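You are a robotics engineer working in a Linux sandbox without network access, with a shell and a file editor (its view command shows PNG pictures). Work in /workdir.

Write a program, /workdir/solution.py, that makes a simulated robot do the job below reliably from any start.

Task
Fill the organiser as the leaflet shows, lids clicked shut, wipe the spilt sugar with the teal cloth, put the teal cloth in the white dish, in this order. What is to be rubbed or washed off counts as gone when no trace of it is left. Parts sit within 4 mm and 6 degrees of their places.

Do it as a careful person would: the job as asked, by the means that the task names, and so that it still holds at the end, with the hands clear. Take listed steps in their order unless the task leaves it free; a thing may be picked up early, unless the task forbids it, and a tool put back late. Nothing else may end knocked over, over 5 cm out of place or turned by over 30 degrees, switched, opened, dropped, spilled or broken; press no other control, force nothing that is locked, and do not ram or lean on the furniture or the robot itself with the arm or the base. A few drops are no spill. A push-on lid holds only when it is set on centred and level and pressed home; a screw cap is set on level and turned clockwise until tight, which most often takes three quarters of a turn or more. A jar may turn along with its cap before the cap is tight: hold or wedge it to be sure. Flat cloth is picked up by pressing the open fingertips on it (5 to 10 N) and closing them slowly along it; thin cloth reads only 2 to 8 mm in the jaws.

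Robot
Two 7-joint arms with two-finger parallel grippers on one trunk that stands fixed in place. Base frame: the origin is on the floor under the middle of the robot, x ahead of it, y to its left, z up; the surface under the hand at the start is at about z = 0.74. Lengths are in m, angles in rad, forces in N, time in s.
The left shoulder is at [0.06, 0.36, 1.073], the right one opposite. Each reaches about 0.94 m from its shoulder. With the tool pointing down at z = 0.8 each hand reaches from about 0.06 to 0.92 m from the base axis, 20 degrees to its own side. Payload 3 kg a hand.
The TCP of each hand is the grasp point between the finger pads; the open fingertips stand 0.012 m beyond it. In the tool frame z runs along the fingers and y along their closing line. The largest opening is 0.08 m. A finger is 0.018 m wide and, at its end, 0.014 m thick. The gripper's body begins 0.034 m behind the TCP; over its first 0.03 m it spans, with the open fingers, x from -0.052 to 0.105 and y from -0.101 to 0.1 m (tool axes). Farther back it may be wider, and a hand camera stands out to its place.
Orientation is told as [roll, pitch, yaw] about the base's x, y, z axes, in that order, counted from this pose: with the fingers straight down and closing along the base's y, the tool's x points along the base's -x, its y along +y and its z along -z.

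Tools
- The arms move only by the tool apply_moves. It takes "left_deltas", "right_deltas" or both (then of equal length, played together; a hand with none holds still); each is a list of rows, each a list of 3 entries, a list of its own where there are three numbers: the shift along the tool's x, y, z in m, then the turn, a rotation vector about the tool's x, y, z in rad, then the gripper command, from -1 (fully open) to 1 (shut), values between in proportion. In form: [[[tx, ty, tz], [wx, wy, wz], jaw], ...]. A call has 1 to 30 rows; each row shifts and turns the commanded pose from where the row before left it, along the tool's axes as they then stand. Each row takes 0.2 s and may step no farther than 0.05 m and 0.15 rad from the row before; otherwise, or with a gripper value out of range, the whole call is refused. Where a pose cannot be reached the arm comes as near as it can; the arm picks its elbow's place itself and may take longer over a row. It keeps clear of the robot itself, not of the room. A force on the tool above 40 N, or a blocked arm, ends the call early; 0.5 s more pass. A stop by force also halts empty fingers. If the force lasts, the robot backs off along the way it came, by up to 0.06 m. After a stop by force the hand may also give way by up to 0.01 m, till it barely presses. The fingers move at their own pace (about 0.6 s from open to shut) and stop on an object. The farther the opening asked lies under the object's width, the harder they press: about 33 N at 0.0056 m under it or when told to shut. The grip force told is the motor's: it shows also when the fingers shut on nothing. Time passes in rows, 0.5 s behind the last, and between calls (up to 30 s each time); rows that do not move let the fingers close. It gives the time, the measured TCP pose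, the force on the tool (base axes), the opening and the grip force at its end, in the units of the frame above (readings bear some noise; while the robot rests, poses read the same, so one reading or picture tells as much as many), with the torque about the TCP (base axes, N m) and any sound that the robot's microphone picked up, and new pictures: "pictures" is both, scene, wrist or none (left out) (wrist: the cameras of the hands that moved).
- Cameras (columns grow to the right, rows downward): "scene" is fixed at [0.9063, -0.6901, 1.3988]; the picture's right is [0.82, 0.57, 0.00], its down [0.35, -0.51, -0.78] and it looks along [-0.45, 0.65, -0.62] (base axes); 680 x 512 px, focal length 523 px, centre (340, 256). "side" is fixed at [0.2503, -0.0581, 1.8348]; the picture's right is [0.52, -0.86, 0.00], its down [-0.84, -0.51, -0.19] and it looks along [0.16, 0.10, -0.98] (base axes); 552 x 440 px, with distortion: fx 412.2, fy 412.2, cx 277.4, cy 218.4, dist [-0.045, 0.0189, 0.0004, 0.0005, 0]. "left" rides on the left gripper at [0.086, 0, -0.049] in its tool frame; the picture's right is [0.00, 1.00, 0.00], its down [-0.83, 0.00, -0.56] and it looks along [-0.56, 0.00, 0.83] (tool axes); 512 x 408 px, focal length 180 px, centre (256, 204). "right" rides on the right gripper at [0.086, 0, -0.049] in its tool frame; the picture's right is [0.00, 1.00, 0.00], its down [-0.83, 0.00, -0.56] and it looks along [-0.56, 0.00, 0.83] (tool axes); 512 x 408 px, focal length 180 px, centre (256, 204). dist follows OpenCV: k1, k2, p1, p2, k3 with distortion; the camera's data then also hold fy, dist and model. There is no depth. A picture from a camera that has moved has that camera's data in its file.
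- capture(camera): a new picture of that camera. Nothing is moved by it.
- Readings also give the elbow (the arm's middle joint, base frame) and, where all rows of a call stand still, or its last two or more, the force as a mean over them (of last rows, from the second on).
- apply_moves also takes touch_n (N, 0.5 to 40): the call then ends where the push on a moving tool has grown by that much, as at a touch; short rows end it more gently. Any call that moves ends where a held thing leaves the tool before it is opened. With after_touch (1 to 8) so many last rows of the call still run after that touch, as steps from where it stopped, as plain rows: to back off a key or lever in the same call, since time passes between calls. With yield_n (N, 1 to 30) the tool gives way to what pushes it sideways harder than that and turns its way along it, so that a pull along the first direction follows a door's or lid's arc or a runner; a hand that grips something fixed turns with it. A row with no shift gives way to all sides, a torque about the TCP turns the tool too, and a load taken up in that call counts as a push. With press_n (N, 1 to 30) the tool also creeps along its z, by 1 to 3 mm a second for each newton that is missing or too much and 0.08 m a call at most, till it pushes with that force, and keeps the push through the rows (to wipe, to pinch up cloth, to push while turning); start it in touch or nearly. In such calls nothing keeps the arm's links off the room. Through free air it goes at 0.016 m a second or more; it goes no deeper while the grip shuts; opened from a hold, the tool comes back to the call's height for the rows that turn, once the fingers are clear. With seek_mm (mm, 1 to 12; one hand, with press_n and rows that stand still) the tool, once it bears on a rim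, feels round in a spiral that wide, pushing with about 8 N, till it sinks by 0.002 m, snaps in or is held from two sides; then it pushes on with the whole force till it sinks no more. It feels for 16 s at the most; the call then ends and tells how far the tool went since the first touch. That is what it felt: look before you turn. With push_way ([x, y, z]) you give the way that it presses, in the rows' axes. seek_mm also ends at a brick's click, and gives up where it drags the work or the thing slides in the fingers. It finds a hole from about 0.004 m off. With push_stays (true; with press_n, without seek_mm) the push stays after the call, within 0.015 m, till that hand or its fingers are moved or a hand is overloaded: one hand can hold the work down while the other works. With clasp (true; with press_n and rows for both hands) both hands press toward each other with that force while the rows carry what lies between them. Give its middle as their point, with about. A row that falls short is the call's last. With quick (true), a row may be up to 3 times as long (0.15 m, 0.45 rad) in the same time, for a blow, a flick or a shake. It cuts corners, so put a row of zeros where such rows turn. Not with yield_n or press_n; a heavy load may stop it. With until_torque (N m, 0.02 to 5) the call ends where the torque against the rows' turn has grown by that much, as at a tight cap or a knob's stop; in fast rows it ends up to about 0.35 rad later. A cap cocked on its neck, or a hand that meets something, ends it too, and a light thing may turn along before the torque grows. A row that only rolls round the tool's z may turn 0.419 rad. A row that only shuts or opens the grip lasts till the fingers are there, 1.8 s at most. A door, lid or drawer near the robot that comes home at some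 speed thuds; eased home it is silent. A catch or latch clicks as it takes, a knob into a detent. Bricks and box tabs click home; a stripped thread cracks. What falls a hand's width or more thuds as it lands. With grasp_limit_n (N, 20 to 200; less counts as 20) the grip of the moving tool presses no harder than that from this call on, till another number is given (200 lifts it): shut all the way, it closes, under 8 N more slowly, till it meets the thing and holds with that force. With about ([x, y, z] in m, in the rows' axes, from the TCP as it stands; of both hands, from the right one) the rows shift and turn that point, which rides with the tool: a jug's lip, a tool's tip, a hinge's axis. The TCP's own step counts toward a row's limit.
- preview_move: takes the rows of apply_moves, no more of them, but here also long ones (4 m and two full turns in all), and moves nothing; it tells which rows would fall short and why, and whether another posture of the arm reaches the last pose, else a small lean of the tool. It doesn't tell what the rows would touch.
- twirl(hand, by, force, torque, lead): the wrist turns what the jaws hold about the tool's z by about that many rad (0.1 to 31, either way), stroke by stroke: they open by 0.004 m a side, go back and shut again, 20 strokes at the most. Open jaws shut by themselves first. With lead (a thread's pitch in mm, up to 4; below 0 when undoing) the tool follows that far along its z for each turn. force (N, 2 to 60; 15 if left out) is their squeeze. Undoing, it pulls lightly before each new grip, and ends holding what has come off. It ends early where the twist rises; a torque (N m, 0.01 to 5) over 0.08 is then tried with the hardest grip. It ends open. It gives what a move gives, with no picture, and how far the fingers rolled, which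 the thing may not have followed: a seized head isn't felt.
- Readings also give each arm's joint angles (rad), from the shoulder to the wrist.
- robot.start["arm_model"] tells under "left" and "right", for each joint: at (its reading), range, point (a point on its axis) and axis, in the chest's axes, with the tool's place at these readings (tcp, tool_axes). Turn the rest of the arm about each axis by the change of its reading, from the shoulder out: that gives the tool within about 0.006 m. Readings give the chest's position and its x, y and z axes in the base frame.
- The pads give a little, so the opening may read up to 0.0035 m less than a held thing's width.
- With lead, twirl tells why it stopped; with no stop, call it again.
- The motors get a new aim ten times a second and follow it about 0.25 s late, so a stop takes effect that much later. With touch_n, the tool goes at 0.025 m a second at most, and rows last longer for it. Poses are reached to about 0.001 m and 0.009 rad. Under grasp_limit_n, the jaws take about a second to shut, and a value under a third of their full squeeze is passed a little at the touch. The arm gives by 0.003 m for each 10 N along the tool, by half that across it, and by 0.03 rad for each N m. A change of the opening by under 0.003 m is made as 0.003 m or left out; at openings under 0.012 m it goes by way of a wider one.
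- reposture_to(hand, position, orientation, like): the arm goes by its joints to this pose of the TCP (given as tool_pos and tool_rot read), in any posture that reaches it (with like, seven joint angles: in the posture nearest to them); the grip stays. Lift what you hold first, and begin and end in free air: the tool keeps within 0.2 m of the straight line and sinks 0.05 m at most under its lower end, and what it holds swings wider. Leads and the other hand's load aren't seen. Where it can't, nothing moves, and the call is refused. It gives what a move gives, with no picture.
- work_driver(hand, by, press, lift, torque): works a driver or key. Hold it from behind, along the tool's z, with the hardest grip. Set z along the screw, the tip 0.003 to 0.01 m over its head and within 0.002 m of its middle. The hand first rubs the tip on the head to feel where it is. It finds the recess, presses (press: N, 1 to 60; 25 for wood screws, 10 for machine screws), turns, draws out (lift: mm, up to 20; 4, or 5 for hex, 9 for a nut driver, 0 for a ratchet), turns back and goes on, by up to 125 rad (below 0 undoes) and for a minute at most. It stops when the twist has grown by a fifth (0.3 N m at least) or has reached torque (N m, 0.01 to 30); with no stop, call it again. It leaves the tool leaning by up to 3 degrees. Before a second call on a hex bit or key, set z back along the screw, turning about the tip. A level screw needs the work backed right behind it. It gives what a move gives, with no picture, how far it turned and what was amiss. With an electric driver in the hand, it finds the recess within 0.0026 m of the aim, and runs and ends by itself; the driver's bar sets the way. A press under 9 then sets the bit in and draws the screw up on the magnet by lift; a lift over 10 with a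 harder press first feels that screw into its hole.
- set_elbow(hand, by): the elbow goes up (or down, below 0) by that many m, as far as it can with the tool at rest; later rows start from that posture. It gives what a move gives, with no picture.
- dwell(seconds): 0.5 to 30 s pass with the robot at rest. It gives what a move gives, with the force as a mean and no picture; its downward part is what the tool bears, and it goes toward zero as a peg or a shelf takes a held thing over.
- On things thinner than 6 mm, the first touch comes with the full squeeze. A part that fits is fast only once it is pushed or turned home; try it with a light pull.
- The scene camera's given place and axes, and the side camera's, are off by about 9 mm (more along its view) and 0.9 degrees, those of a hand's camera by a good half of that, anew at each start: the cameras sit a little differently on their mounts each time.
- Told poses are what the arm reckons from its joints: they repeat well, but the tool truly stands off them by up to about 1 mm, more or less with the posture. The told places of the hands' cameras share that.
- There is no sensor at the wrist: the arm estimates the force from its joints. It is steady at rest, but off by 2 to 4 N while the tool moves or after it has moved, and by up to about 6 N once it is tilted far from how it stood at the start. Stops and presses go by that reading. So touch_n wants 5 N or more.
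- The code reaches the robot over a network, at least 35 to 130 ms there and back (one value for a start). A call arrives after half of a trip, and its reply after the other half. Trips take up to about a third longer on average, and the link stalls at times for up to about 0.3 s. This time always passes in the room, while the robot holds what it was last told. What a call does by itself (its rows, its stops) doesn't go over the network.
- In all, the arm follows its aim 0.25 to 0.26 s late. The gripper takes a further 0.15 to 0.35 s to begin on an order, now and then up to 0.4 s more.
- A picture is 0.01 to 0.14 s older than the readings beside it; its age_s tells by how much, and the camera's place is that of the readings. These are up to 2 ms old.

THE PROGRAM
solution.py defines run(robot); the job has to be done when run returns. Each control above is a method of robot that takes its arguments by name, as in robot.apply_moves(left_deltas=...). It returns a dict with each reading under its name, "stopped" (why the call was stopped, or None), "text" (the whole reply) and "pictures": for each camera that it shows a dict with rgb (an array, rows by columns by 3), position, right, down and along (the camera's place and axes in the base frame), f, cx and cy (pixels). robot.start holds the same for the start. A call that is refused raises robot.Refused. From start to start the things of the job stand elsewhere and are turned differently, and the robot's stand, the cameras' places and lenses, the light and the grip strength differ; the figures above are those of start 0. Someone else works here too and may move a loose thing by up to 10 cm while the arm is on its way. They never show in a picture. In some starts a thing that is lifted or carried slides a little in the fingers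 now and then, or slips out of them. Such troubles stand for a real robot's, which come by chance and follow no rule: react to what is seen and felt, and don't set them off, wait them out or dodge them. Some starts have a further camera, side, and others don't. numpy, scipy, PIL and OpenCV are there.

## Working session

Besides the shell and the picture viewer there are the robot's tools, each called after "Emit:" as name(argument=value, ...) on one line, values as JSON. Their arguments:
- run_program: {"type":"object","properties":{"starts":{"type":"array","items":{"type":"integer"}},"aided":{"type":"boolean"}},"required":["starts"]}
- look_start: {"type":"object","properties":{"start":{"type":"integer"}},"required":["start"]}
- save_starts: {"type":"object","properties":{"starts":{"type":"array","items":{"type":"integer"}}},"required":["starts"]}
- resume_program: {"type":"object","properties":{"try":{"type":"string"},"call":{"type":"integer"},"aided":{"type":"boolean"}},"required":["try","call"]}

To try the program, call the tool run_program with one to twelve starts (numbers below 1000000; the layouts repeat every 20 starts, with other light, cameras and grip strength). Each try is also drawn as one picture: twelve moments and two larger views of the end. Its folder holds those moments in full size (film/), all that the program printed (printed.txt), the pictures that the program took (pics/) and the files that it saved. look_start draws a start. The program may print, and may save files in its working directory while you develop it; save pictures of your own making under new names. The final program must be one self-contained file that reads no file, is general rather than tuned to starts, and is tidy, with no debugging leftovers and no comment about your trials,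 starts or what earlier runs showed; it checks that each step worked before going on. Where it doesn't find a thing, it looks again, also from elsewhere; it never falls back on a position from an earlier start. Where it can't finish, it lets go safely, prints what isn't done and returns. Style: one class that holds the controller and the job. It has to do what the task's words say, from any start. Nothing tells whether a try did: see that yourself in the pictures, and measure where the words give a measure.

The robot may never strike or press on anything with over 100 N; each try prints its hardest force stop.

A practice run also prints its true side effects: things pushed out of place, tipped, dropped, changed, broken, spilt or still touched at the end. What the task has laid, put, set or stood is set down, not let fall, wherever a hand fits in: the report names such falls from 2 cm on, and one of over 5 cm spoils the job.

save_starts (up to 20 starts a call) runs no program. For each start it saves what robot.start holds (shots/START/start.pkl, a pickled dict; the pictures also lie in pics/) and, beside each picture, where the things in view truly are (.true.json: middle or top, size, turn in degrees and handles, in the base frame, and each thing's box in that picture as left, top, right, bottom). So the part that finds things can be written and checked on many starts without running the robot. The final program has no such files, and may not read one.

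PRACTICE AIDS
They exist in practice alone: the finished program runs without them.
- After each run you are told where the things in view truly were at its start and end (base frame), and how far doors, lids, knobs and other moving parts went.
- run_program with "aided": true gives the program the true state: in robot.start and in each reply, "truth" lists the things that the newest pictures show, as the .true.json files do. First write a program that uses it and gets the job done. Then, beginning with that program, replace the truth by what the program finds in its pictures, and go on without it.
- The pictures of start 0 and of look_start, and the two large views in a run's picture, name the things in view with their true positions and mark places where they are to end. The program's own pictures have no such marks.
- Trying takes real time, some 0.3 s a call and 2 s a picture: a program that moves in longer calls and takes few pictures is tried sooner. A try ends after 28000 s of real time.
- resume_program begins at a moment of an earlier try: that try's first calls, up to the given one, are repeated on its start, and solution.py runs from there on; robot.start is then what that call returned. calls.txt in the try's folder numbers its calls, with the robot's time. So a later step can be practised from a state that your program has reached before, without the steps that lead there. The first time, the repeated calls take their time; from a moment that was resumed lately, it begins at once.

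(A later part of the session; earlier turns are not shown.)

```bash
cd /workdir && sed -n 301,600p src/b_vision.py
```

```text
    offsets = np.arange(-2 * reach - 4, 2 * reach + 5) / 2
    line = pixels[:, None] + offsets[:, None] * normals[:, None]
    profile = sum(sample(view.image, line + side * along[:, None]) for side in (-1, 0, 1)) / 3
    slope = np.linalg.norm(profile[:, 4:] - profile[:, :-4], axis=-1)[:, 1:-1]
    strength = slope[:, 1:-1] / (profile[:, 4:-4].mean(axis=-1) + 40)
    odds = sample(view.odds, line)[np.arange(len(line)), :, channels] / 255
    strength *= np.where(channels[:, None] < 0, 0.5,
                         0.3 + np.maximum(0, odds[:, :-8] - odds[:, 8:]))
    strength *= (slope[:, 1:-1] >= slope[:, :-2]) & (slope[:, 1:-1] >= slope[:, 2:])
    strength *= (sample(view.clear, line[:, 4:-4]) > 0.99)
    strength /= strength + 0.12

    offsets = offsets[4:-4]
    best = (strength * np.exp(-(offsets / reach) ** 2)).argmax(axis=1)
    rows = np.arange(len(best))
    before, peak, after = (slope[rows, best + step] for step in range(3))
    fraction = np.clip((after - before) / (2 * (2 * peak - before - after) + 1e-6), -0.5, 0.5)
    local = transform(inverse(view.pose), points)
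    gradient = np.column_stack([normals, -(normals * local[:, :2]).sum(axis=1) / local[:, 2]])
    return SimpleNamespace(points=points, shift=offsets[best] + fraction / 2,
                           strength=strength[rows, best],
                           gradient=gradient * view.focal / local[:, 2:] @ view.pose[:3, :3].T)


def edge_rates(match, frame):
    """How the edges move in the picture as the thing shifts and turns in a frame."""
    gradient = match.gradient @ frame[:3, :3]
    return np.hstack([gradient, np.cross(transform(inverse(frame), match.points), gradient)])


def robust_step(rates, shifts, strengths, slack, taken, scale):
    """The step that best explains the edges' shifts, held back by the slack of each unknown."""
    rates, step = rates * slack, np.zeros(len(slack))
    taken = taken / np.where(slack > 0, slack, 1)
    for widening in (3, 1.5, 1, 1):
        misses = (shifts - rates @ step) / (scale * widening)
        weighted = rates.T * (strengths ** 2 / (1 + misses ** 2) ** 2)
        step = np.linalg.solve(weighted @ rates + np.eye(len(slack)), weighted @ shifts - taken)
    return step * slack


def agreement(views, name, scene):
    """The share of a thing's edges that the views show in place."""
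    hits = [match.strength * np.exp(-match.shift ** 2 / 2)
            for view in views if (match := match_edges(view, name, scene, 2))]
    return np.concatenate([np.zeros(10), *hits]).mean()


def colouring(views, name, scene):
    """The share of a thing's surface that has its colour in the views."""
    pose, hits = scene[name], [np.zeros(5)]
    for view, piece in itertools.product(views, SHAPES[name].solids):
        points, normals = transform(pose, piece.points[:600]), piece.normals[:600] @ pose[:3, :3].T
        points = points[(normals * unit(view.pose[:3, 3] - points)).sum(axis=1) > 0.25]
        if piece.colour and len(points):
            odds = sample(view.odds, project(view, points)[None])[0, :, CHANNEL[piece.colour]]
            hits.append(odds[in_sight(view, points, scene, own=name)] / 255)
    return np.concatenate(hits).mean()


def fit_scene(views, scene, slacks, reaches, camera_slack=FIXED, axes=np.eye(4)):
    """Move some things of a scene till their edges lie on those in the views.

    slacks: for each such thing, how far it may be off along and about the axes. With a
    camera_slack the camera moves on its mount as well. Returns the scene and that move.
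    """
    scene, camera = dict(scene), np.eye(4)
    views = [SimpleNamespace(**vars(view)) for view in views]
    slack = np.concatenate([camera_slack, *slacks.values()], dtype=float)
    taken = np.zeros(len(slack))
    for reach in reaches:
        frames = [shifted(axes, transform(scene[name], SHAPES[name].centre) - axes[:3, 3])
                  for name in slacks]
        rates, matches = [], []
        for view, (index, name) in itertools.product(views, enumerate(slacks)):
            if match := match_edges(view, name, scene, reach):
                rows = np.zeros((len(match.shift), len(slacks) + 1, 6))
                rows[:, 0] = -edge_rates(match, view.pose)
                rows[:, 1 + index] = edge_rates(match, frames[index])
                rates.append(rows.reshape(len(rows), -1))
                matches.append(match)
        if not matches:
            break
        step = robust_step(np.vstack(rates), np.concatenate([match.shift for match in matches]),
                           np.concatenate([match.strength for match in matches]),
                           slack, taken, reach / 3)
        taken += step
        camera_motion, *motions = map(small_motion, step.reshape(-1, 6))
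        camera = camera @ camera_motion
        for view in views:
            view.pose = view.pose @ camera_motion
        for name, frame, motion in zip(slacks, frames, motions):
            scene[name] = frame @ motion @ inverse(frame) @ scene[name]
    return scene, camera


# ------------------------------------------------------------------ finding things

UPRIGHT = ((0, 0),)
TOPPLED = ((np.pi / 2, 0), (0, np.pi / 2), (np.pi, 0))
LOOSE = (0.008, 0.008, 0.008, 0.2, 0.2, 0.2)
FAINT, CONVINCING, SURE = 0.1, 0.2, 0.3


def rests(name, step, turns=UPRIGHT):
    """The ways a thing can rest on a floor at height 0, given as rolls and pitches."""
    poses = []
    for roll, pitch in turns:
        period = (SHAPES[name].turn or step) if np.sin(roll + pitch) ** 2 < 0.5 else 2 * np.pi
        for yaw in np.arange(0, period - 0.01, step):
            pose = pose_of(roll=roll, pitch=pitch, yaw=yaw)
            middle = transform(pose, SHAPES[name].centre)
            lowest = transform(pose, SHAPES[name].points)[:, 2].min()
            poses.append(shifted(pose, (-middle[0], -middle[1], -lowest)))
    return poses


def resting_slack(name, pose, shift):
    """How far a thing may be off from a pose while it keeps resting as it does there."""
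    steepness = np.abs(pose[2, :3])
    if max(steepness.max(), 1 - steepness[2]) < 0.9995:
        return np.array(LOOSE) * shift / LOOSE[0]
    spun = SHAPES[name].turn or steepness[2] < 0.5
    return shift, shift, 0, 0, 0, 20 * shift * bool(spun)


def evidence(views, name, scene):
    """How well the views bear out a thing's pose, by its edges and its colours."""
    return agreement(views, name, scene) * colouring(views, name, scene)


def refit(views, name, scene, slack, reaches=(4, 3, 2, 2), axes=np.eye(4)):
    """The evidence for a thing's fitted pose, and that pose."""
    scene = fit_scene(views, scene, {name: slack}, reaches, axes=axes)[0]
    return evidence(views, name, scene), scene[name]


def open_ground(volume, views, scene, table, height):
    """Which of a volume's places lie over the table and show at this height in two views."""
    places = volume.grid.reshape(-1, 3) + (0, 0, height)
    seen = sum(np.concatenate([in_sight(view, part, scene) for part in np.array_split(places, 4)])
               .astype(int) for view in views)
    return (seen.reshape(volume.grid.shape[:2]) >= 2) & (inset(table, volume.grid) > 0.005)


def volume_for(views, name, area, height):
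    return colour_volume(views, sorted({probe[1] for probe in colour_probes(name)}), area, height)


def find_standing(views, name, scene, table, area):
    """Evidence and pose for each place in an area where a thing may be standing on the table."""
    volume = volume_for(views, name, area, 0.01 + SHAPES[name].height * (name != "leaflet"))
    if name in ("tray", "leaflet"):
        facing = [pose_of(yaw=yaw) for yaw in np.arange(-0.7, 0.71, 0.035)]
        poses = likely_poses(volume, name, facing, inset(table, volume.grid) > 0.06, 4)
        reaches = (8, 6, 4, 3, 2)
    else:
        allowed = open_ground(volume, views, scene, table, 0.005)
        poses = likely_poses(volume, name, rests(name, np.pi / 18), allowed, 8)
        reaches = (4, 3, 2, 2)
    return [refit(views, name, {**scene, name: pose}, resting_slack(name, pose, 0.01), reaches)
            for pose in poses]


def find_fallen(views, name, scene, table, area):
    """Evidence and pose for each way in which a dropped part may have come to rest in an area."""
    volume = volume_for(views, name, area, 0.2)
    allowed, found = open_ground(volume, views, scene, table, 0.03), []
    for turn in UPRIGHT + TOPPLED:
        for pose in likely_poses(volume, name, rests(name, np.pi / 12, (turn,)), allowed, 3):
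            found.append(refit(views, name, {**scene, name: pose}, resting_slack(name, pose, 0.01),
                               (6, 4, 3, 2)))
    guesses = [pose for _, pose in sorted(found, key=lambda entry: -entry[0])[:3]]
    guesses += [rolled(name, pose, roll) for pose in tumbled_poses(volume, name, 4)
                for roll in np.arange(4) * np.pi / 2]
    heights = heights_of(scene)
    for pose in [seat_of(scene, name), *guesses]:
        score, pose = refit(views, name, {**scene, name: pose}, LOOSE, (9, 7, 5, 4, 3, 2, 2))
        points = transform(pose, SHAPES[name].points)
        supported = (points[:, 2] - heights[cells_of(points)]).min() < 0.005
        if supported and points[:, 2].min() > TABLE - 0.004:
            found.append((0.92 * score, pose))
            if (level := levelled(name, pose)) is not None:
                found.append(refit(views, name, {**scene, name: level},
                                   resting_slack(name, level, 0.002), (3, 2)))
    return found


def rolled(name, pose, roll):
    """A thing's pose after a turn about the x axis through its middle."""
    return pose @ pose_of(SHAPES[name].centre, roll) @ pose_of(-SHAPES[name].centre)


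def levelled(name, pose):
    """The pose with a flat side down that is close to a pose, or else None."""
    model, up = SHAPES[name], pose[2, :3]
    flat = np.round(up) if model.turn or abs(up[2]) > 0.5 else unit(up * (1, 1, 0))
    if unit(flat) @ up < 0.995:
        return None
    pose = pose @ small_motion(np.r_[model.centre, np.cross(flat, up)]) @ pose_of(-model.centre)
    gap = transform(pose, model.points)[:, 2].min() - TABLE
    return raised(pose, -gap * (gap < 0.003))


def right_way_up(views, name, scene):
    """A part's pose, turned over if the views show its edges better that way."""
    pose = scene[name]
    if name not in ("holder", "cover", "cap"):
        return pose
    twins = [refit(views, name, {**scene, name: twin}, resting_slack(name, twin, 0.002))[1]
             for twin in (pose, rolled(name, pose, np.pi))]
    return max(twins, key=lambda twin: agreement(views, name, {**scene, name: twin})
               + 0.01 * twin[2, 2])


def plan_view(view, centre, size, height, step):
    """The points of a level square round a centre, and their pixels in a view."""
    marks = np.arange(-size / 2, size / 2, step)
    grid = np.stack(np.meshgrid(centre[0] + marks, centre[1] + marks, [height], indexing="ij"), -1)
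    return grid[:, :, 0], project(view, grid[:, :, 0])


def find_cloth(views, centre, size):
    """The pose of the largest teal patch near a centre, its x axis along it, or else None."""
    total = 0
    for view in views:
        grid, pixels = plan_view(view, centre, size, TABLE + 0.012, 0.004)
        teal = view.odds[..., CHANNEL["teal"]] * view.clear / 255
        total += sample(np.dstack([teal, view.clear]), pixels)
    teal = np.uint8(total[..., 0] / (total[..., 1] + 0.05) > 0.65)
    count, labels, stats, _ = cv2.connectedComponentsWithStats(teal)
    if count < 2 or stats[1:, cv2.CC_STAT_AREA].max() < 120:
        return None
    patch = grid[labels == 1 + stats[1:, cv2.CC_STAT_AREA].argmax(), :2]
    _, (length, width), angle = cv2.minAreaRect(np.float32(1000 * patch))
    yaw = np.radians(angle + 90 * (width > length))
    square = max(length, width) < 1.25 * min(length, width)
    return pose_of((*patch.mean(axis=0), TABLE), yaw=wrapped(yaw, np.pi / 2) if square else yaw)


def find_sugar(views, scene, table, centre, size):
    """The points of the bare table near a centre that are pale in every view that shows them."""
    votes, seen = 0, 0
    for view in views:
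        grid, pixels = plan_view(view, centre, size, TABLE, 0.0015)
        red, _, blue = np.moveaxis(sample(view.image, pixels), -1, 0)
        pale = np.uint8(np.clip(200 * blue / (red + 10), 0, 255))
        bare = np.array([in_sight(view, row, scene) for row in grid[::4, ::4]], np.uint8)
        bare = cv2.erode(cv2.resize(bare, pale.shape), None, iterations=6) > 0
        sugar = (pale > 120) | (cv2.subtract(pale, cv2.medianBlur(pale, 15)) > 26)
        votes += bare & (cv2.dilate(np.uint8(sugar), None) > 0)
        seen += bare
    return grid[(votes == seen) & (seen > 0) & (inset(table, grid) > 0.03)]


def largest_cluster(points, link=0.012):
    """The largest group of points that are linked by short steps."""
    near = cKDTree(points).sparse_distance_matrix(cKDTree(points), link)
    labels = connected_components(near, directed=False)[1]
    return points[labels == np.bincount(labels, minlength=1).argmax()]
```

```bash
cd /workdir && cat src/c_planning.py
```

```text
# ------------------------------------------------------------------------- planning

CELL = 0.002
GAP_COSTS = {0.004: 4.0, 0.006: 2.0, 0.010: 0.8, 0.016: 0.25, 0.024: 0.0}
ABOVE_PARTS = TABLE + 0.125
BETWEEN_HANDS = np.array([0.48, 0, TABLE])
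REGRASP_COST = 6.0


def cells_of(points):
    """Row and column of the terrain's cells under some points."""
    cells = ((points[..., :2] + (0, 1)) / CELL).astype(int)
    return np.clip(cells[..., 0], 0, 699), np.clip(cells[..., 1], 0, 999)


def heights_of(scene, *without):
    """A map of the heights of the scene's things."""
    heights = np.full((700, 1000), TABLE, np.float32)
    for name in scene.keys() - without:
        points = transform(scene[name], SHAPES[name].points)
        np.maximum.at(heights, cells_of(points), points[:, 2])
    return cv2.morphologyEx(heights, cv2.MORPH_CLOSE, np.ones((5, 5)))


def terrain_of(scene, *without):
    """Maps of the scene's heights, with the things widened by each of the gaps in turn."""
    heights = heights_of(scene, *without)
    discs = [cv2.getStructuringElement(cv2.MORPH_ELLIPSE, (2 * round(gap / CELL) + 1,) * 2)
             for gap in GAP_COSTS]
    return np.dstack([cv2.dilate(heights, disc) for disc in discs])


def headroom(terrain, hand, pose, body):
    """How far a body that rides on the tool stays over the terrain, for each of the gaps."""
    points = np.vstack([transform(pose, body), forearm_points(hand, pose)])
    return (points[:, 2:] - terrain[cells_of(points)]).min(axis=0)


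def pose_cost(terrain, hand, pose, body):
    """Cost of coming straight down to a pose: infinite if it is out of reach or blocked."""
    cost = max(strain(hand, raised(pose, height)) for height in (0, 0.1))
    if cost == np.inf:
        return cost
    clear = headroom(terrain, hand, pose, body) > 0.0025
    lean = np.arccos(np.clip(-pose[2, 2], -1, 1))
    return cost + 0.75 * lean + min(itertools.compress(GAP_COSTS.values(), clear), default=np.inf)


def route(terrain, table, hand, start, end, body, floor):
    """The poses of a low way from start to end that clears the terrain and a floor."""
    line = [start, *waypoints(hand, start, end, 0.025)]
    sideways = unit(np.cross((0, 0, 1), end[:3, 3] - start[:3, 3]))
    terrain, ways = np.maximum(terrain[..., -1:], floor), []
    for bend in (0, -0.06, 0.06, -0.12, 0.12):
        way = [shifted(pose, sideways * bend * np.sin(angle))
               for pose, angle in zip(line, np.linspace(0, np.pi, len(line)))]
        heights = maximum_filter1d([
            pose[2, 3] + max(0, 0.018 - headroom(terrain, hand, pose, body)[0]) for pose in way], 3)
        heights = np.minimum(np.maximum.accumulate(heights),
                             np.maximum.accumulate(heights[::-1])[::-1])
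        way = [raised(pose, height - pose[2, 3]) for pose, height in zip(way, heights)]
        overhang = 0 if table is None else max(0, *(0.06 - inset(table, pose[:3, 3]) for pose in way))
        ways.append((heights.mean() + 0.15 * abs(bend) + 2 * overhang
                     + 0.03 * max(min(10, strain(hand, pose)) for pose in way), way))
    way = min(ways, key=lambda entry: entry[0])[1]
    return [way[0], *way, way[-1], end]


def viewpoints(terrain, hand, point, angles, aside=0.0):
    """Poses from which the hand's camera looks at a point; angles: turn, lean and distance.

    aside: how far from the fingers' side of the picture's middle the point is to show.
    """
    outward = (point - SHOULDERS[hand]) * (1, 1, 0)
    easiest = unit(outward) * 0.5 - outward
    terrain, poses = np.maximum(terrain, ABOVE_PARTS), []
    for turn, lean, distance in angles:
        tool = tool_pose((0, 0, 0), np.arctan2(outward[1], outward[0]) + turn, lean)
        camera = tool @ CAMERA_MOUNT @ pose_of(roll=aside)
        tool = shifted(tool, point - distance * camera[:3, 2] - camera[:3, 3])
        choices = (shifted(tool, share * easiest + (0, 0, rise))
                   for share in (0, 0.25, 0.5, 0.75, 1) for rise in (0, 0.04, 0.08))
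        poses += itertools.islice((
            pose for pose in choices if strain(hand, pose) < 1
            and headroom(terrain, hand, pose, hand_points(FULL_OPENING))[-1] > 0.02), 1)
    return poses


def spins(name, step=np.pi / 18):
    """The turns about its upright axis that leave a thing looking the same."""
    return [pose_of(yaw=yaw) for yaw in np.arange(0, 2 * np.pi - 0.01, SHAPES[name].turn or step)]


@functools.cache
def holds(name):
    """The tool's poses in a part's frame at which the hand can hold it."""
    surface, found = cKDTree(SHAPES[name].points), []
    for way in PARTS[name].grips if name in PARTS else CLOTH_GRIPS:
        for lean in way.leans:
            pose = tool_pose((way.x, way.y, way.depth + tip_depth(lean)), way.yaw, lean)
            pose = pose_of(roll=-way.roll) @ shifted(pose, -PAD_MIDDLE * pose[:3, 2] * (1, 1, 0))
            if surface.query(transform(pose, HAND_POINTS))[0].min() > 0.004:
                margin = 0.024 if way.width > 0.01 else 0.016
                found.append(SimpleNamespace(
                    pose=pose, width=way.width, cost=way.cost,
                    wide=min(FULL_OPENING, way.width + margin), narrow=way.width + 0.012))
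    return found


def grasps(terrain, name, pose, wide):
    """For each hand and hold, the best few tool poses on a part at this pose, with their costs."""
    found = {}
    for index, hold in enumerate(holds(name)):
        body = hand_points(hold.wide if wide else hold.narrow)
        for spin in spins(name):
            tool = pose @ spin @ hold.pose
            if abs(tool[2, 1]) > (0.5 if SHAPES[name].turn else 0.12) or tool[2, 2] > -0.57:
                continue
            for hand in HANDS:
                if (cost := pose_cost(terrain, hand, tool, body)) < np.inf:
                    found.setdefault((hand, index), []).append((cost, tool))
    return {key: sorted(tools, key=lambda entry: entry[0])[:5] for key, tools in found.items()}


def transfers(name, picks, places, extra_cost=0.0, seat=False):
    """Plans that take a part from one of the picks to one of the places in the same hold."""
    plans = []
    for hand, index in sorted(picks.keys() & places.keys()):
        hold = holds(name)[index]
        for (pick_cost, pick), (place_cost, place) in itertools.product(picks[hand, index],
                                                                        places[hand, index]):
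            turn = abs(wrist_turn(hand, pick)[0] - wrist_turn(hand, place)[0])
            plans.append(SimpleNamespace(
                name=name, hand=hand, hold=hold, pick=pick, place=place, seat=seat,
                key=(name, hand, index),
                cost=pick_cost + place_cost + hold.cost + 0.1 * turn + extra_cost))
    return plans


def free_spots(terrain, table, start, end, radius, count):
    """Some bare places on the table, as near as may be to the way from start to end."""
    grid = np.mgrid[0.2:1:0.02, -0.7:0.7:0.02, TABLE:1].reshape(3, -1).T
    disc = np.vstack([circle(radius * share, 0, count=16) for share in (0, 0.33, 0.67, 1)])
    bare = terrain[cells_of(grid[:, None] + disc)][..., -1].max(axis=1) < TABLE + 0.001
    grid, spots = grid[bare & (inset(table, grid) > radius + 0.04)], []
    detours = 1.2 * np.linalg.norm(grid - start, axis=1) + np.linalg.norm(grid - end, axis=1)
    for spot in grid[detours.argsort()]:
        if len(spots) < count and all(np.linalg.norm(spot - other) > 0.07 for other in spots):
            spots.append(spot)
    return spots


def seat_of(scene, name):
    return scene["tray"] @ PARTS[name].seat


def seat_terrain(scene, name):
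    """The terrain round a part's seat, without the parts that are stacked there."""
    seat = PARTS[name].seat[:2, 3]
    stack = itertools.takewhile(name.__ne__, PARTS)
    return terrain_of(scene, name, *(other for other in stack if (PARTS[other].seat[:2, 3] == seat).all()))


def seat_plans(scene, name):
    """Plans that take a part straight to its seat."""
    picks = grasps(terrain_of(scene, name), name, scene[name], wide=True)
    places = grasps(seat_terrain(scene, name), name, seat_of(scene, name), wide=False)
    return transfers(name, picks, places, seat=True)


def relay_plans(scene, table, name):
    """Plans that set a part down where it can be taken anew, on its cheapest way to its seat."""
    terrain, seat = terrain_of(scene, name), seat_of(scene, name)
    picks = grasps(terrain, name, scene[name], wide=True)
    if not picks:
        return []
    middle = transform(scene[name], SHAPES[name].centre)
    turns = UPRIGHT if scene[name][2, 2] > 0.9 else (*UPRIGHT, (0, np.pi / 2))
    spots = free_spots(terrain, table, middle, seat[:3, 3], SHAPES[name].radius, 5)
    spots += free_spots(terrain, table, BETWEEN_HANDS, BETWEEN_HANDS, SHAPES[name].radius + 0.02, 4)
    stops = [(grasps(terrain, name, shifted(rest, spot), wide=True), np.linalg.norm(spot - middle))
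             for spot in spots for rest in rests(name, np.pi / 6, turns)]

    seats = grasps(seat_terrain(scene, name), name, seat, wide=False)
    remaining = defaultdict(lambda: np.inf, {key: tools[0][0] for key, tools in seats.items()})
    for _ in range(3):
        onward = [REGRASP_COST + min((tools[0][0] + holds(name)[key[1]].cost + remaining[key]
                                      for key, tools in places.items()), default=np.inf)
                  for places, _ in stops]
        for (places, _), cost in zip(stops, onward):
            for key, tools in places.items():
                remaining[key] = min(remaining[key], tools[0][0] + cost)
    return [plan for (places, distance), cost in zip(stops, onward) if cost < np.inf
            for plan in transfers(name, picks, places, cost + 3 * distance)]


def drag_plans(scene, table, name):
    """Plans that draw a part into the open with the shut fingertips on its top."""
    terrain, heights, body = terrain_of(scene, name), heights_of(scene, name), hand_points(0)
    points = transform(scene[name], SHAPES[name].points)
    middle = transform(scene[name], SHAPES[name].centre)
    top = points[np.linalg.norm((points - middle)[:, :2], axis=1) < 0.01, 2].max()
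    picks = [tool_pose((*middle[:2], top + tip_depth(lean)), yaw, lean)
             for yaw in np.arange(12) * np.pi / 6 for lean in FROM_ABOVE[3:-3:3]]
    picks = [(cost, hand, pick) for hand in HANDS for pick in picks
             if (cost := pose_cost(terrain, hand, pick, body)) < np.inf]
    plans = []
    for way, shift in enumerate(circle(0.06, 0, count=16)):
        swept = points + np.linspace(0, 1, 8)[:, None, None] * shift
        blocked = (heights[cells_of(swept)] > swept[..., 2] + 0.003).mean(axis=1)
        crowding = (terrain[cells_of(swept[-1])][:, -1] > TABLE + 0.001).mean()
        if blocked.max() <= blocked[0] and inset(table, middle + shift) > 0.1:
            for cost, hand, pick in picks:
                place = shifted(pick, shift)
                cost += (pose_cost(terrain, hand, place, body) + 10 * crowding
                         + 10 * np.linalg.norm(middle + shift - BETWEEN_HANDS))
                if cost < np.inf:
                    plans.append(SimpleNamespace(name=name, hand=hand, pick=pick, place=place,
                                                 cost=cost, key=(name, "drag", way)))
    return plans


def press_plans(scene, name):
    """Plans that set the fingertips on the middle of a seated lid."""
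    terrain, body, plans = seat_terrain(scene, name), hand_points(PARTS[name].press), []
    for hand, lean, spin in itertools.product(HANDS, FROM_ABOVE[2:-2], spins(name)):
        pose = tool_pose((0, 0, 0), 0, lean)
        tip = transform(pose, np.array([-0.009 * np.sign(lean.round(3)), 0, FINGERTIP]))
        pose = scene[name] @ spin @ shifted(pose, (0, 0, SHAPES[name].height) - tip)
        if (cost := pose_cost(terrain, hand, raised(pose, -0.002), body)) < np.inf:
            plans.append(SimpleNamespace(hand=hand, pick=pose, place=pose, cost=cost + abs(lean),
                                         key=(name, hand, "press")))
    return plans


def cloth_plans(scene, goals, held=False):
    """Plans that take the cloth to one of the goals, from where it lies or from the hand."""
    terrain, plans = terrain_of(scene, "cloth", "dish"), []
    picks = None if held else grasps(terrain, "cloth", scene["cloth"], wide=True)
    for goal in goals:
        places = grasps(terrain, "cloth", goal, wide=False)
        plans += transfers("cloth", places if held else picks, places)
    return plans


def lanes(terrain, sugar, frame):
    """The turning points of a zigzag of the cloth over some points, across a frame's x axis.

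    A lane ends early where the cloth would run into something.
    """
    def free(x, y):
        outline = transform(frame, along_loop(rectangle(0.11, 0.06, 0, (x, y)), 0.005)[0])
        return terrain[cells_of(outline)][:, 0].max() < TABLE + 0.001

    local = transform(inverse(frame), sugar)
    (near, right, _), (far, left, _) = local.min(axis=0), local.max(axis=0)
    half = max(0.005, (far - near) / 2 - 0.025)
    ends = [left + 0.035, right - 0.035]
    corners = []
    for across in (near + far) / 2 + np.linspace(-half, half, 2 * int(np.ceil(half / 0.02))):
        for end in ends:
            stops = np.linspace(end, np.clip(end, right + 0.015, left - 0.015), 8)
            corners.append((across, next((y for y in stops if free(across, y)), stops[-1]), 0))
        ends.reverse()
    return transform(frame, np.array(corners))
```

```bash
cd /workdir && sed -n 1,330p src/d_job.py
```

```text
# -------------------------------------------------------------------------- the job

OVERVIEW = (((0.42, 0.30, 1.15), 0.55), ((0.60, 0.28, 1.15), 0.45), ((0.50, 0.18, 1.17), 0.0),
            ((0.47, 0.0, 1.15), 0.45))
OVERVIEW_TURNS = (0, 0.5, -0.5)
FIVE_SIDES = ((-1.5, 0.1, 0.30), (-0.7, 0.5, 0.26), (0, 0, 0.26), (0.7, 0.5, 0.30), (1.5, 0.1, 0.28))
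THREE_SIDES = ((-0.9, 0.3, 0.28), (0, 0.3, 0.28), (0.9, 0.3, 0.28))
FROM_HIGH = ((-1.4, 0.05, 0.34), (-0.5, 0.55, 0.31), (0.3, 0.05, 0.34), (1.4, 0.05, 0.34))
SEARCH_ORDER = ("leaflet", "dish", "cloth", "cover", "holder", "pack", "flask", "soy", "vinegar",
                "pot", "cap")
PRESSES = ((12, 0.001), (22, 0.001), (32, 0.001), (40, 0.001), (40, 0.003))
IN_HAND = (0.002, 0.0005, 0.003, 0.003, 0.03, 0.003)
ON_MOUNT = (0.001, 0.001, 0.001, 0.002, 0.002, 0.002)
ATTEMPTS = 12
STEPS = {**{name: f"fit the {name}" for name in PARTS}, "sugar": "wipe up the sugar",
         "cloth": "put the cloth in the dish"}


class Job:
    """Drives the robot through the job. One hand works at a time; the other is parked."""

    def __init__(self, robot):
        self.robot = robot
        self.reading = robot.start
        self.hand = "left"
        self.openings = dict.fromkeys(HANDS, FULL_OPENING)
        self.corrections = dict.fromkeys(HANDS)
        self.table_colours = {hand: [] for hand in HANDS}
        self.table = None
        self.scene = {}
        self.held = None
        self.heard_click = False
        self.searches = Counter()
        self.penalties = Counter()
        self.done = set()

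    def run(self):
        try:
            self.survey()
            self.fill_organiser()
            self.wipe_up_sugar()
            self.put_cloth_in_dish()
        except (RuntimeError, self.robot.Refused) as problem:
            print(f"Stopped: {problem}.")
        try:
            self.let_go()
            self.park()
        except self.robot.Refused as problem:
            print(f"The hand could not be moved clear: {problem}")
        for name, step in STEPS.items():
            if name not in self.done:
                print(f"Not done: {step}.")

    # ---- moving

    def tool(self):
        roll, tilt, yaw = self.reading[f"{self.hand}_tool_rot"]
        return tool_pose(self.reading[f"{self.hand}_tool_pos"], yaw, tilt, roll)

    def width(self):
        return self.reading[f"{self.hand}_grip_width"]

    def jaw(self):
        return 1 - 2 * self.openings[self.hand] / FULL_OPENING

    def note(self, reading):
        self.reading = reading
        self.heard_click |= "snap" in reading["text"]

    def play(self, rows, **options):
        """Play rows with the working hand; False if they were stopped."""
        for first in range(0, len(rows), 30):
            options[f"{self.hand}_deltas"] = rows[first:first + 30]
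            self.note(self.robot.apply_moves(**options))
            if self.reading["stopped"]:
                return False
        return True

    def path(self, start, poses, pace, turn_pace=0.14):
        path = [start]
        for pose in poses:
            path += waypoints(self.hand, path[-1], pose, pace, turn_pace)
        return path

    def move(self, *poses, pace=0.04, **options):
        """Go through poses on straight lines; False if stopped."""
        path = self.path(self.tool(), poses, pace)
        return self.play(deltas(path + path[-1:], self.jaw()), **options)

    def lift(self, height):
        return self.move(raised(self.tool(), height), pace=0.02)

    def lower(self, start, pose, slow, pace=0.002):
        """Come straight down on a pose, slowly over the last part; True if something was met."""
        over = raised(pose, start[2, 3] - pose[2, 3])
        path = self.path(start, [over, over, raised(pose, min(slow, over[2, 3] - pose[2, 3]))], 0.008)
        return not self.play(deltas(path + self.path(path[-1], [pose], pace), self.jaw()), touch_n=7)

    def set_opening(self, opening, **options):
        self.openings[self.hand] = opening
        self.play(deltas([np.eye(4)] * 2, self.jaw()), **options)

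    def travel(self, end):
        """Go to a pose over the things on the table, low when loaded; False if it isn't reached."""
        if self.held:
            load = transform(self.held.pose, SHAPES[self.held.shape].points[::3])
            way = route(terrain_of(self.scene, self.held.name), self.table, self.hand, self.tool(),
                        end, np.vstack([hand_points(self.width()), load]), TABLE)
        else:
            way = route(terrain_of(self.scene), None, self.hand, self.tool(), end,
                        hand_points(FULL_OPENING), ABOVE_PARTS)
        return self.move(*way) and np.linalg.norm((self.tool() - end)[:3, 3]) < 0.015

    def park(self):
        """Move the working hand aside and, if its arm has wound up, unwind it."""
        side = HANDS[self.hand]
        place = (0.34, 0.58 * side, 1.10)
        if not self.travel(tool_pose(place)):
            self.lift(max(0, place[2] - self.tool()[2, 3]))
        if self.wound_up():
            self.note(self.robot.reposture_to(
                hand=self.hand, position=list(place), orientation=[0, 0, 0],
                like=[0.67 * side, -0.6, 0, 2.6, 0, 1.2, 0.67 * side]))

    def wound_up(self):
        angles = self.reading[f"{self.hand}_joint angles"]
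        return abs(angles[2]) > 0.7 or abs(angles[4]) > 1.2 or angles[5] < 0

    def free_hands(self):
        """The hands that may move, the working one first."""
        return [self.hand] + [hand for hand in HANDS if hand != self.hand and not self.held]

    def use(self, hand):
        if not self.held and (hand != self.hand or self.wound_up()):
            self.park()
            self.hand = hand

    def reaches(self, *poses):
        """Whether the arm can come down on each of the poses in turn."""
        way = [step for pose in poses for step in (raised(pose, 0.12), pose, raised(pose, 0.12))]
        rows = deltas(self.path(self.tool(), way[:-1], 0.25, 0.9), self.jaw())
        return "fall short" not in self.robot.preview_move(**{f"{self.hand}_deltas": rows})["text"]

    def choose(self, plans):
        """The cheapest plan that the arm can follow, with its hand made ready; or else None."""
        for _ in range(20):
            if not plans:
                break
            best = min(plans, key=lambda plan: plan.cost + self.penalties[plan.key]
                       + 0.3 * (plan.hand != self.hand))
            self.use(best.hand)
            if not self.reaches(best.pick):
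                plans = [plan for plan in plans if plan.pick is not best.pick]
            elif not self.reaches(best.pick, best.place):
                plans = [plan for plan in plans if plan.place is not best.place]
            else:
                return best
            self.penalties[best.key] += 0.5
        return None

    # ---- looking

    def look(self):
        picture = self.robot.capture(camera=self.hand)["pictures"][self.hand]
        colours = self.table_colours[self.hand]
        if (colour := table_colour(picture["rgb"])) is not None:
            colours.append(colour)
        colours = np.array(colours or [TABLE_COLOUR])
        balance = np.median(colours / colours[:, 1:2], axis=0) * colours[-1, 1]
        view = make_view(self.hand, picture, balance, self.width(), self.corrections[self.hand])
        if self.held and self.held.name == "cloth":
            cloth = view.odds[..., [CHANNEL["teal"], CHANNEL["black"]]].max(axis=-1) > 150
            view.clear[cv2.dilate(np.uint8(cloth), None, iterations=4) > 0] = 0
        return view

    def look_from(self, poses):
        views = []
        for pose in poses:
            self.travel(pose)
            views.append(self.look())
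        return views

    def look_round(self, point, angles=THREE_SIDES):
        aside = 0.55 if self.held else 0
        return self.look_from(viewpoints(terrain_of(self.scene), self.hand, point, angles, aside))

    def overview(self, turn):
        """Pictures of the whole table from high up, with both cameras."""
        views = []
        for hand in self.free_hands():
            self.use(hand)
            for camera, tilt in OVERVIEW:
                pose = tool_pose((0, 0, 0), turn * HANDS[hand], tilt)
                camera = np.multiply(camera, (1, HANDS[hand], 1))
                views += self.look_from([shifted(pose, camera - (pose @ CAMERA_MOUNT)[:3, 3])])
        return views

    def survey(self):
        """Calibrate both cameras and find the table and everything on it."""
        for self.hand in HANDS:
            self.park()
        views = []
        for turn in OVERVIEW_TURNS:
            views += self.overview(turn)
            self.table = table_outline(views)
            if (all(self.recognise(name, views, self.table, 0) for name in ("leaflet", "tray"))
                    and all(self.calibrate(hand, views) for hand in self.free_hands())):
                break
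        else:
            raise RuntimeError("the organiser's tray was not found")
        self.table = table_outline(views)
        for name in [name for name in SEARCH_ORDER if not self.recognise(name, views, self.table)]:
            self.locate(name)

    def calibrate(self, hand, overview):
        """Find how a camera sits on its mount from the tray's edges; False if they don't fit."""
        self.use(hand)
        views = self.look_round(self.scene["tray"][:3, 3], FIVE_SIDES)
        views += [view for view in overview if view.hand == hand]
        scene, correction = self.scene, np.eye(4)
        for view in views:
            correct_view(view, None)
        for reaches in ((10, 8, 6, 4, 3), (4, 3, 2, 2)):
            scene, step = fit_scene(views, scene, {"tray": (0.02, 0.02, 0, 0, 0, 0.1)}, reaches,
                                    camera_slack=(0.01,) * 6)
            correction = correction @ step
            for view in views:
                correct_view(view, correction)
        if agreement(views, "tray", scene) < 0.3:
            return False
        self.scene, self.corrections[hand] = scene, correction
        return True

    def recognise(self, name, views, area, least=CONVINCING):
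        """Put a thing into the scene where the views show it best; False if they don't."""
        others = {other: pose for other, pose in self.scene.items() if other != name}
        if name == "cloth":
            found = [(1, find_cloth(views, area.mean(axis=0), np.ptp(area, axis=0).max()))]
        else:
            views = [unexplained(view, others) for view in views]
            finder = find_fallen if name in PARTS and self.searches[name] else find_standing
            found = finder(views, name, others, self.table, area)
        score, pose = max(found, key=lambda entry: entry[0], default=(0, None))
        if score <= least or pose is None:
            return False
        self.scene[name] = pose
        if self.searches[name]:
            self.scene[name] = right_way_up(views, name, self.scene)
        return True

    def locate(self, name):
        """Look for a thing round its last place and, failing that, all over the table."""
        self.searches[name] += 1
        if name in self.scene and self.look_closely(name, SURE):
            return
        for turn in OVERVIEW_TURNS:
            self.recognise(name, self.overview(turn), self.table, FAINT)
            if name in self.scene and self.look_closely(name, CONVINCING):
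                return
        raise RuntimeError(f"the {name} was not found")

    def look_closely(self, name, least):
        """Look for a thing, and at its neighbours, from high round its last place."""
        views, model = [], SHAPES[name]
        for _ in range(2):
            point = np.append(transform(self.scene[name], model.centre)[:2], TABLE + 0.03)
            self.use(min(HANDS, key=lambda hand: np.linalg.norm(point - SHOULDERS[hand])
                         + 0.2 * (hand != self.hand)))
            views += self.look_round(point, FROM_HIGH)
            area = point[:2] + np.array([[-1], [1]]) * (model.radius + 0.16)
            if not views or not self.recognise(name, views, area, least):
                return False
            if np.linalg.norm((transform(self.scene[name], model.centre) - point)[:2]) < 0.07:
                break
        self.find_missing(views, name)
        return True

    def find_missing(self, views, found):
        """Look for the parts that should show plainly in the views and don't; True if any."""
        missing = []
        for name in self.scene.keys() & PARTS.keys() - {found}:
            pose = self.scene[name]
            points = transform(pose, SHAPES[name].points[::20])
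            others = {other: place for other, place in self.scene.items() if other != name}
            plain = [view for view in views if in_sight(view, points, others).mean() > 0.7
                     and np.linalg.norm(pose[:3, 3] - view.pose[:3, 3]) < 0.45]
            if (plain and self.searches[name] < 2
                    and refit(plain, name, self.scene, resting_slack(name, pose, 0.002))[0] < FAINT):
                missing.append(name)
        for name in sorted(missing):
            self.locate(name)
        return bool(missing)

    def look_at_tray(self):
        """A picture whose camera and tool are placed by the tray's edges in it."""
        view = self.look()
        step = fit_scene([view], self.scene, {"tray": FIXED}, (4, 3, 2, 2), ON_MOUNT)[1]
        view.tool = view.pose @ step @ inverse(view.pose) @ view.tool
        view.pose = view.pose @ step
        return view

    # ---- the organiser

    def seated(self, name):
        error = inverse(seat_of(self.scene, name)) @ self.scene[name]
        turn = SHAPES[name].turn and wrapped(heading(error), SHAPES[name].turn)
        return (np.linalg.norm(transform(error, SHAPES[name].centre) - SHAPES[name].centre) < 0.004
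                and error[2, 2] > 0.996 and abs(turn) < 0.08)

    def next_part(self):
        """The first part in the leaflet's order that is still to be fitted, or else None."""
        self.done = {name for name in self.done if self.seated(name)}
        return next((name for name in PARTS if name not in self.done), None)

    def fill_organiser(self):
        attempts = Counter()
        while name := self.next_part() or self.inspect_organiser():
            attempts[name] += 1
            if attempts[name] > ATTEMPTS:
                raise RuntimeError(f"the {name} would not go into its place")
            if not self.seated(name):
                self.bring_on(name)
            if self.seated(name) and (PARTS[name].press is None or self.press_home(name)):
                self.done.add(name)

    def bring_on(self, name):
        """Take a part to its seat or, if that can't be done, to where it lies better."""
        plan = (self.choose(seat_plans(self.scene, name))
```

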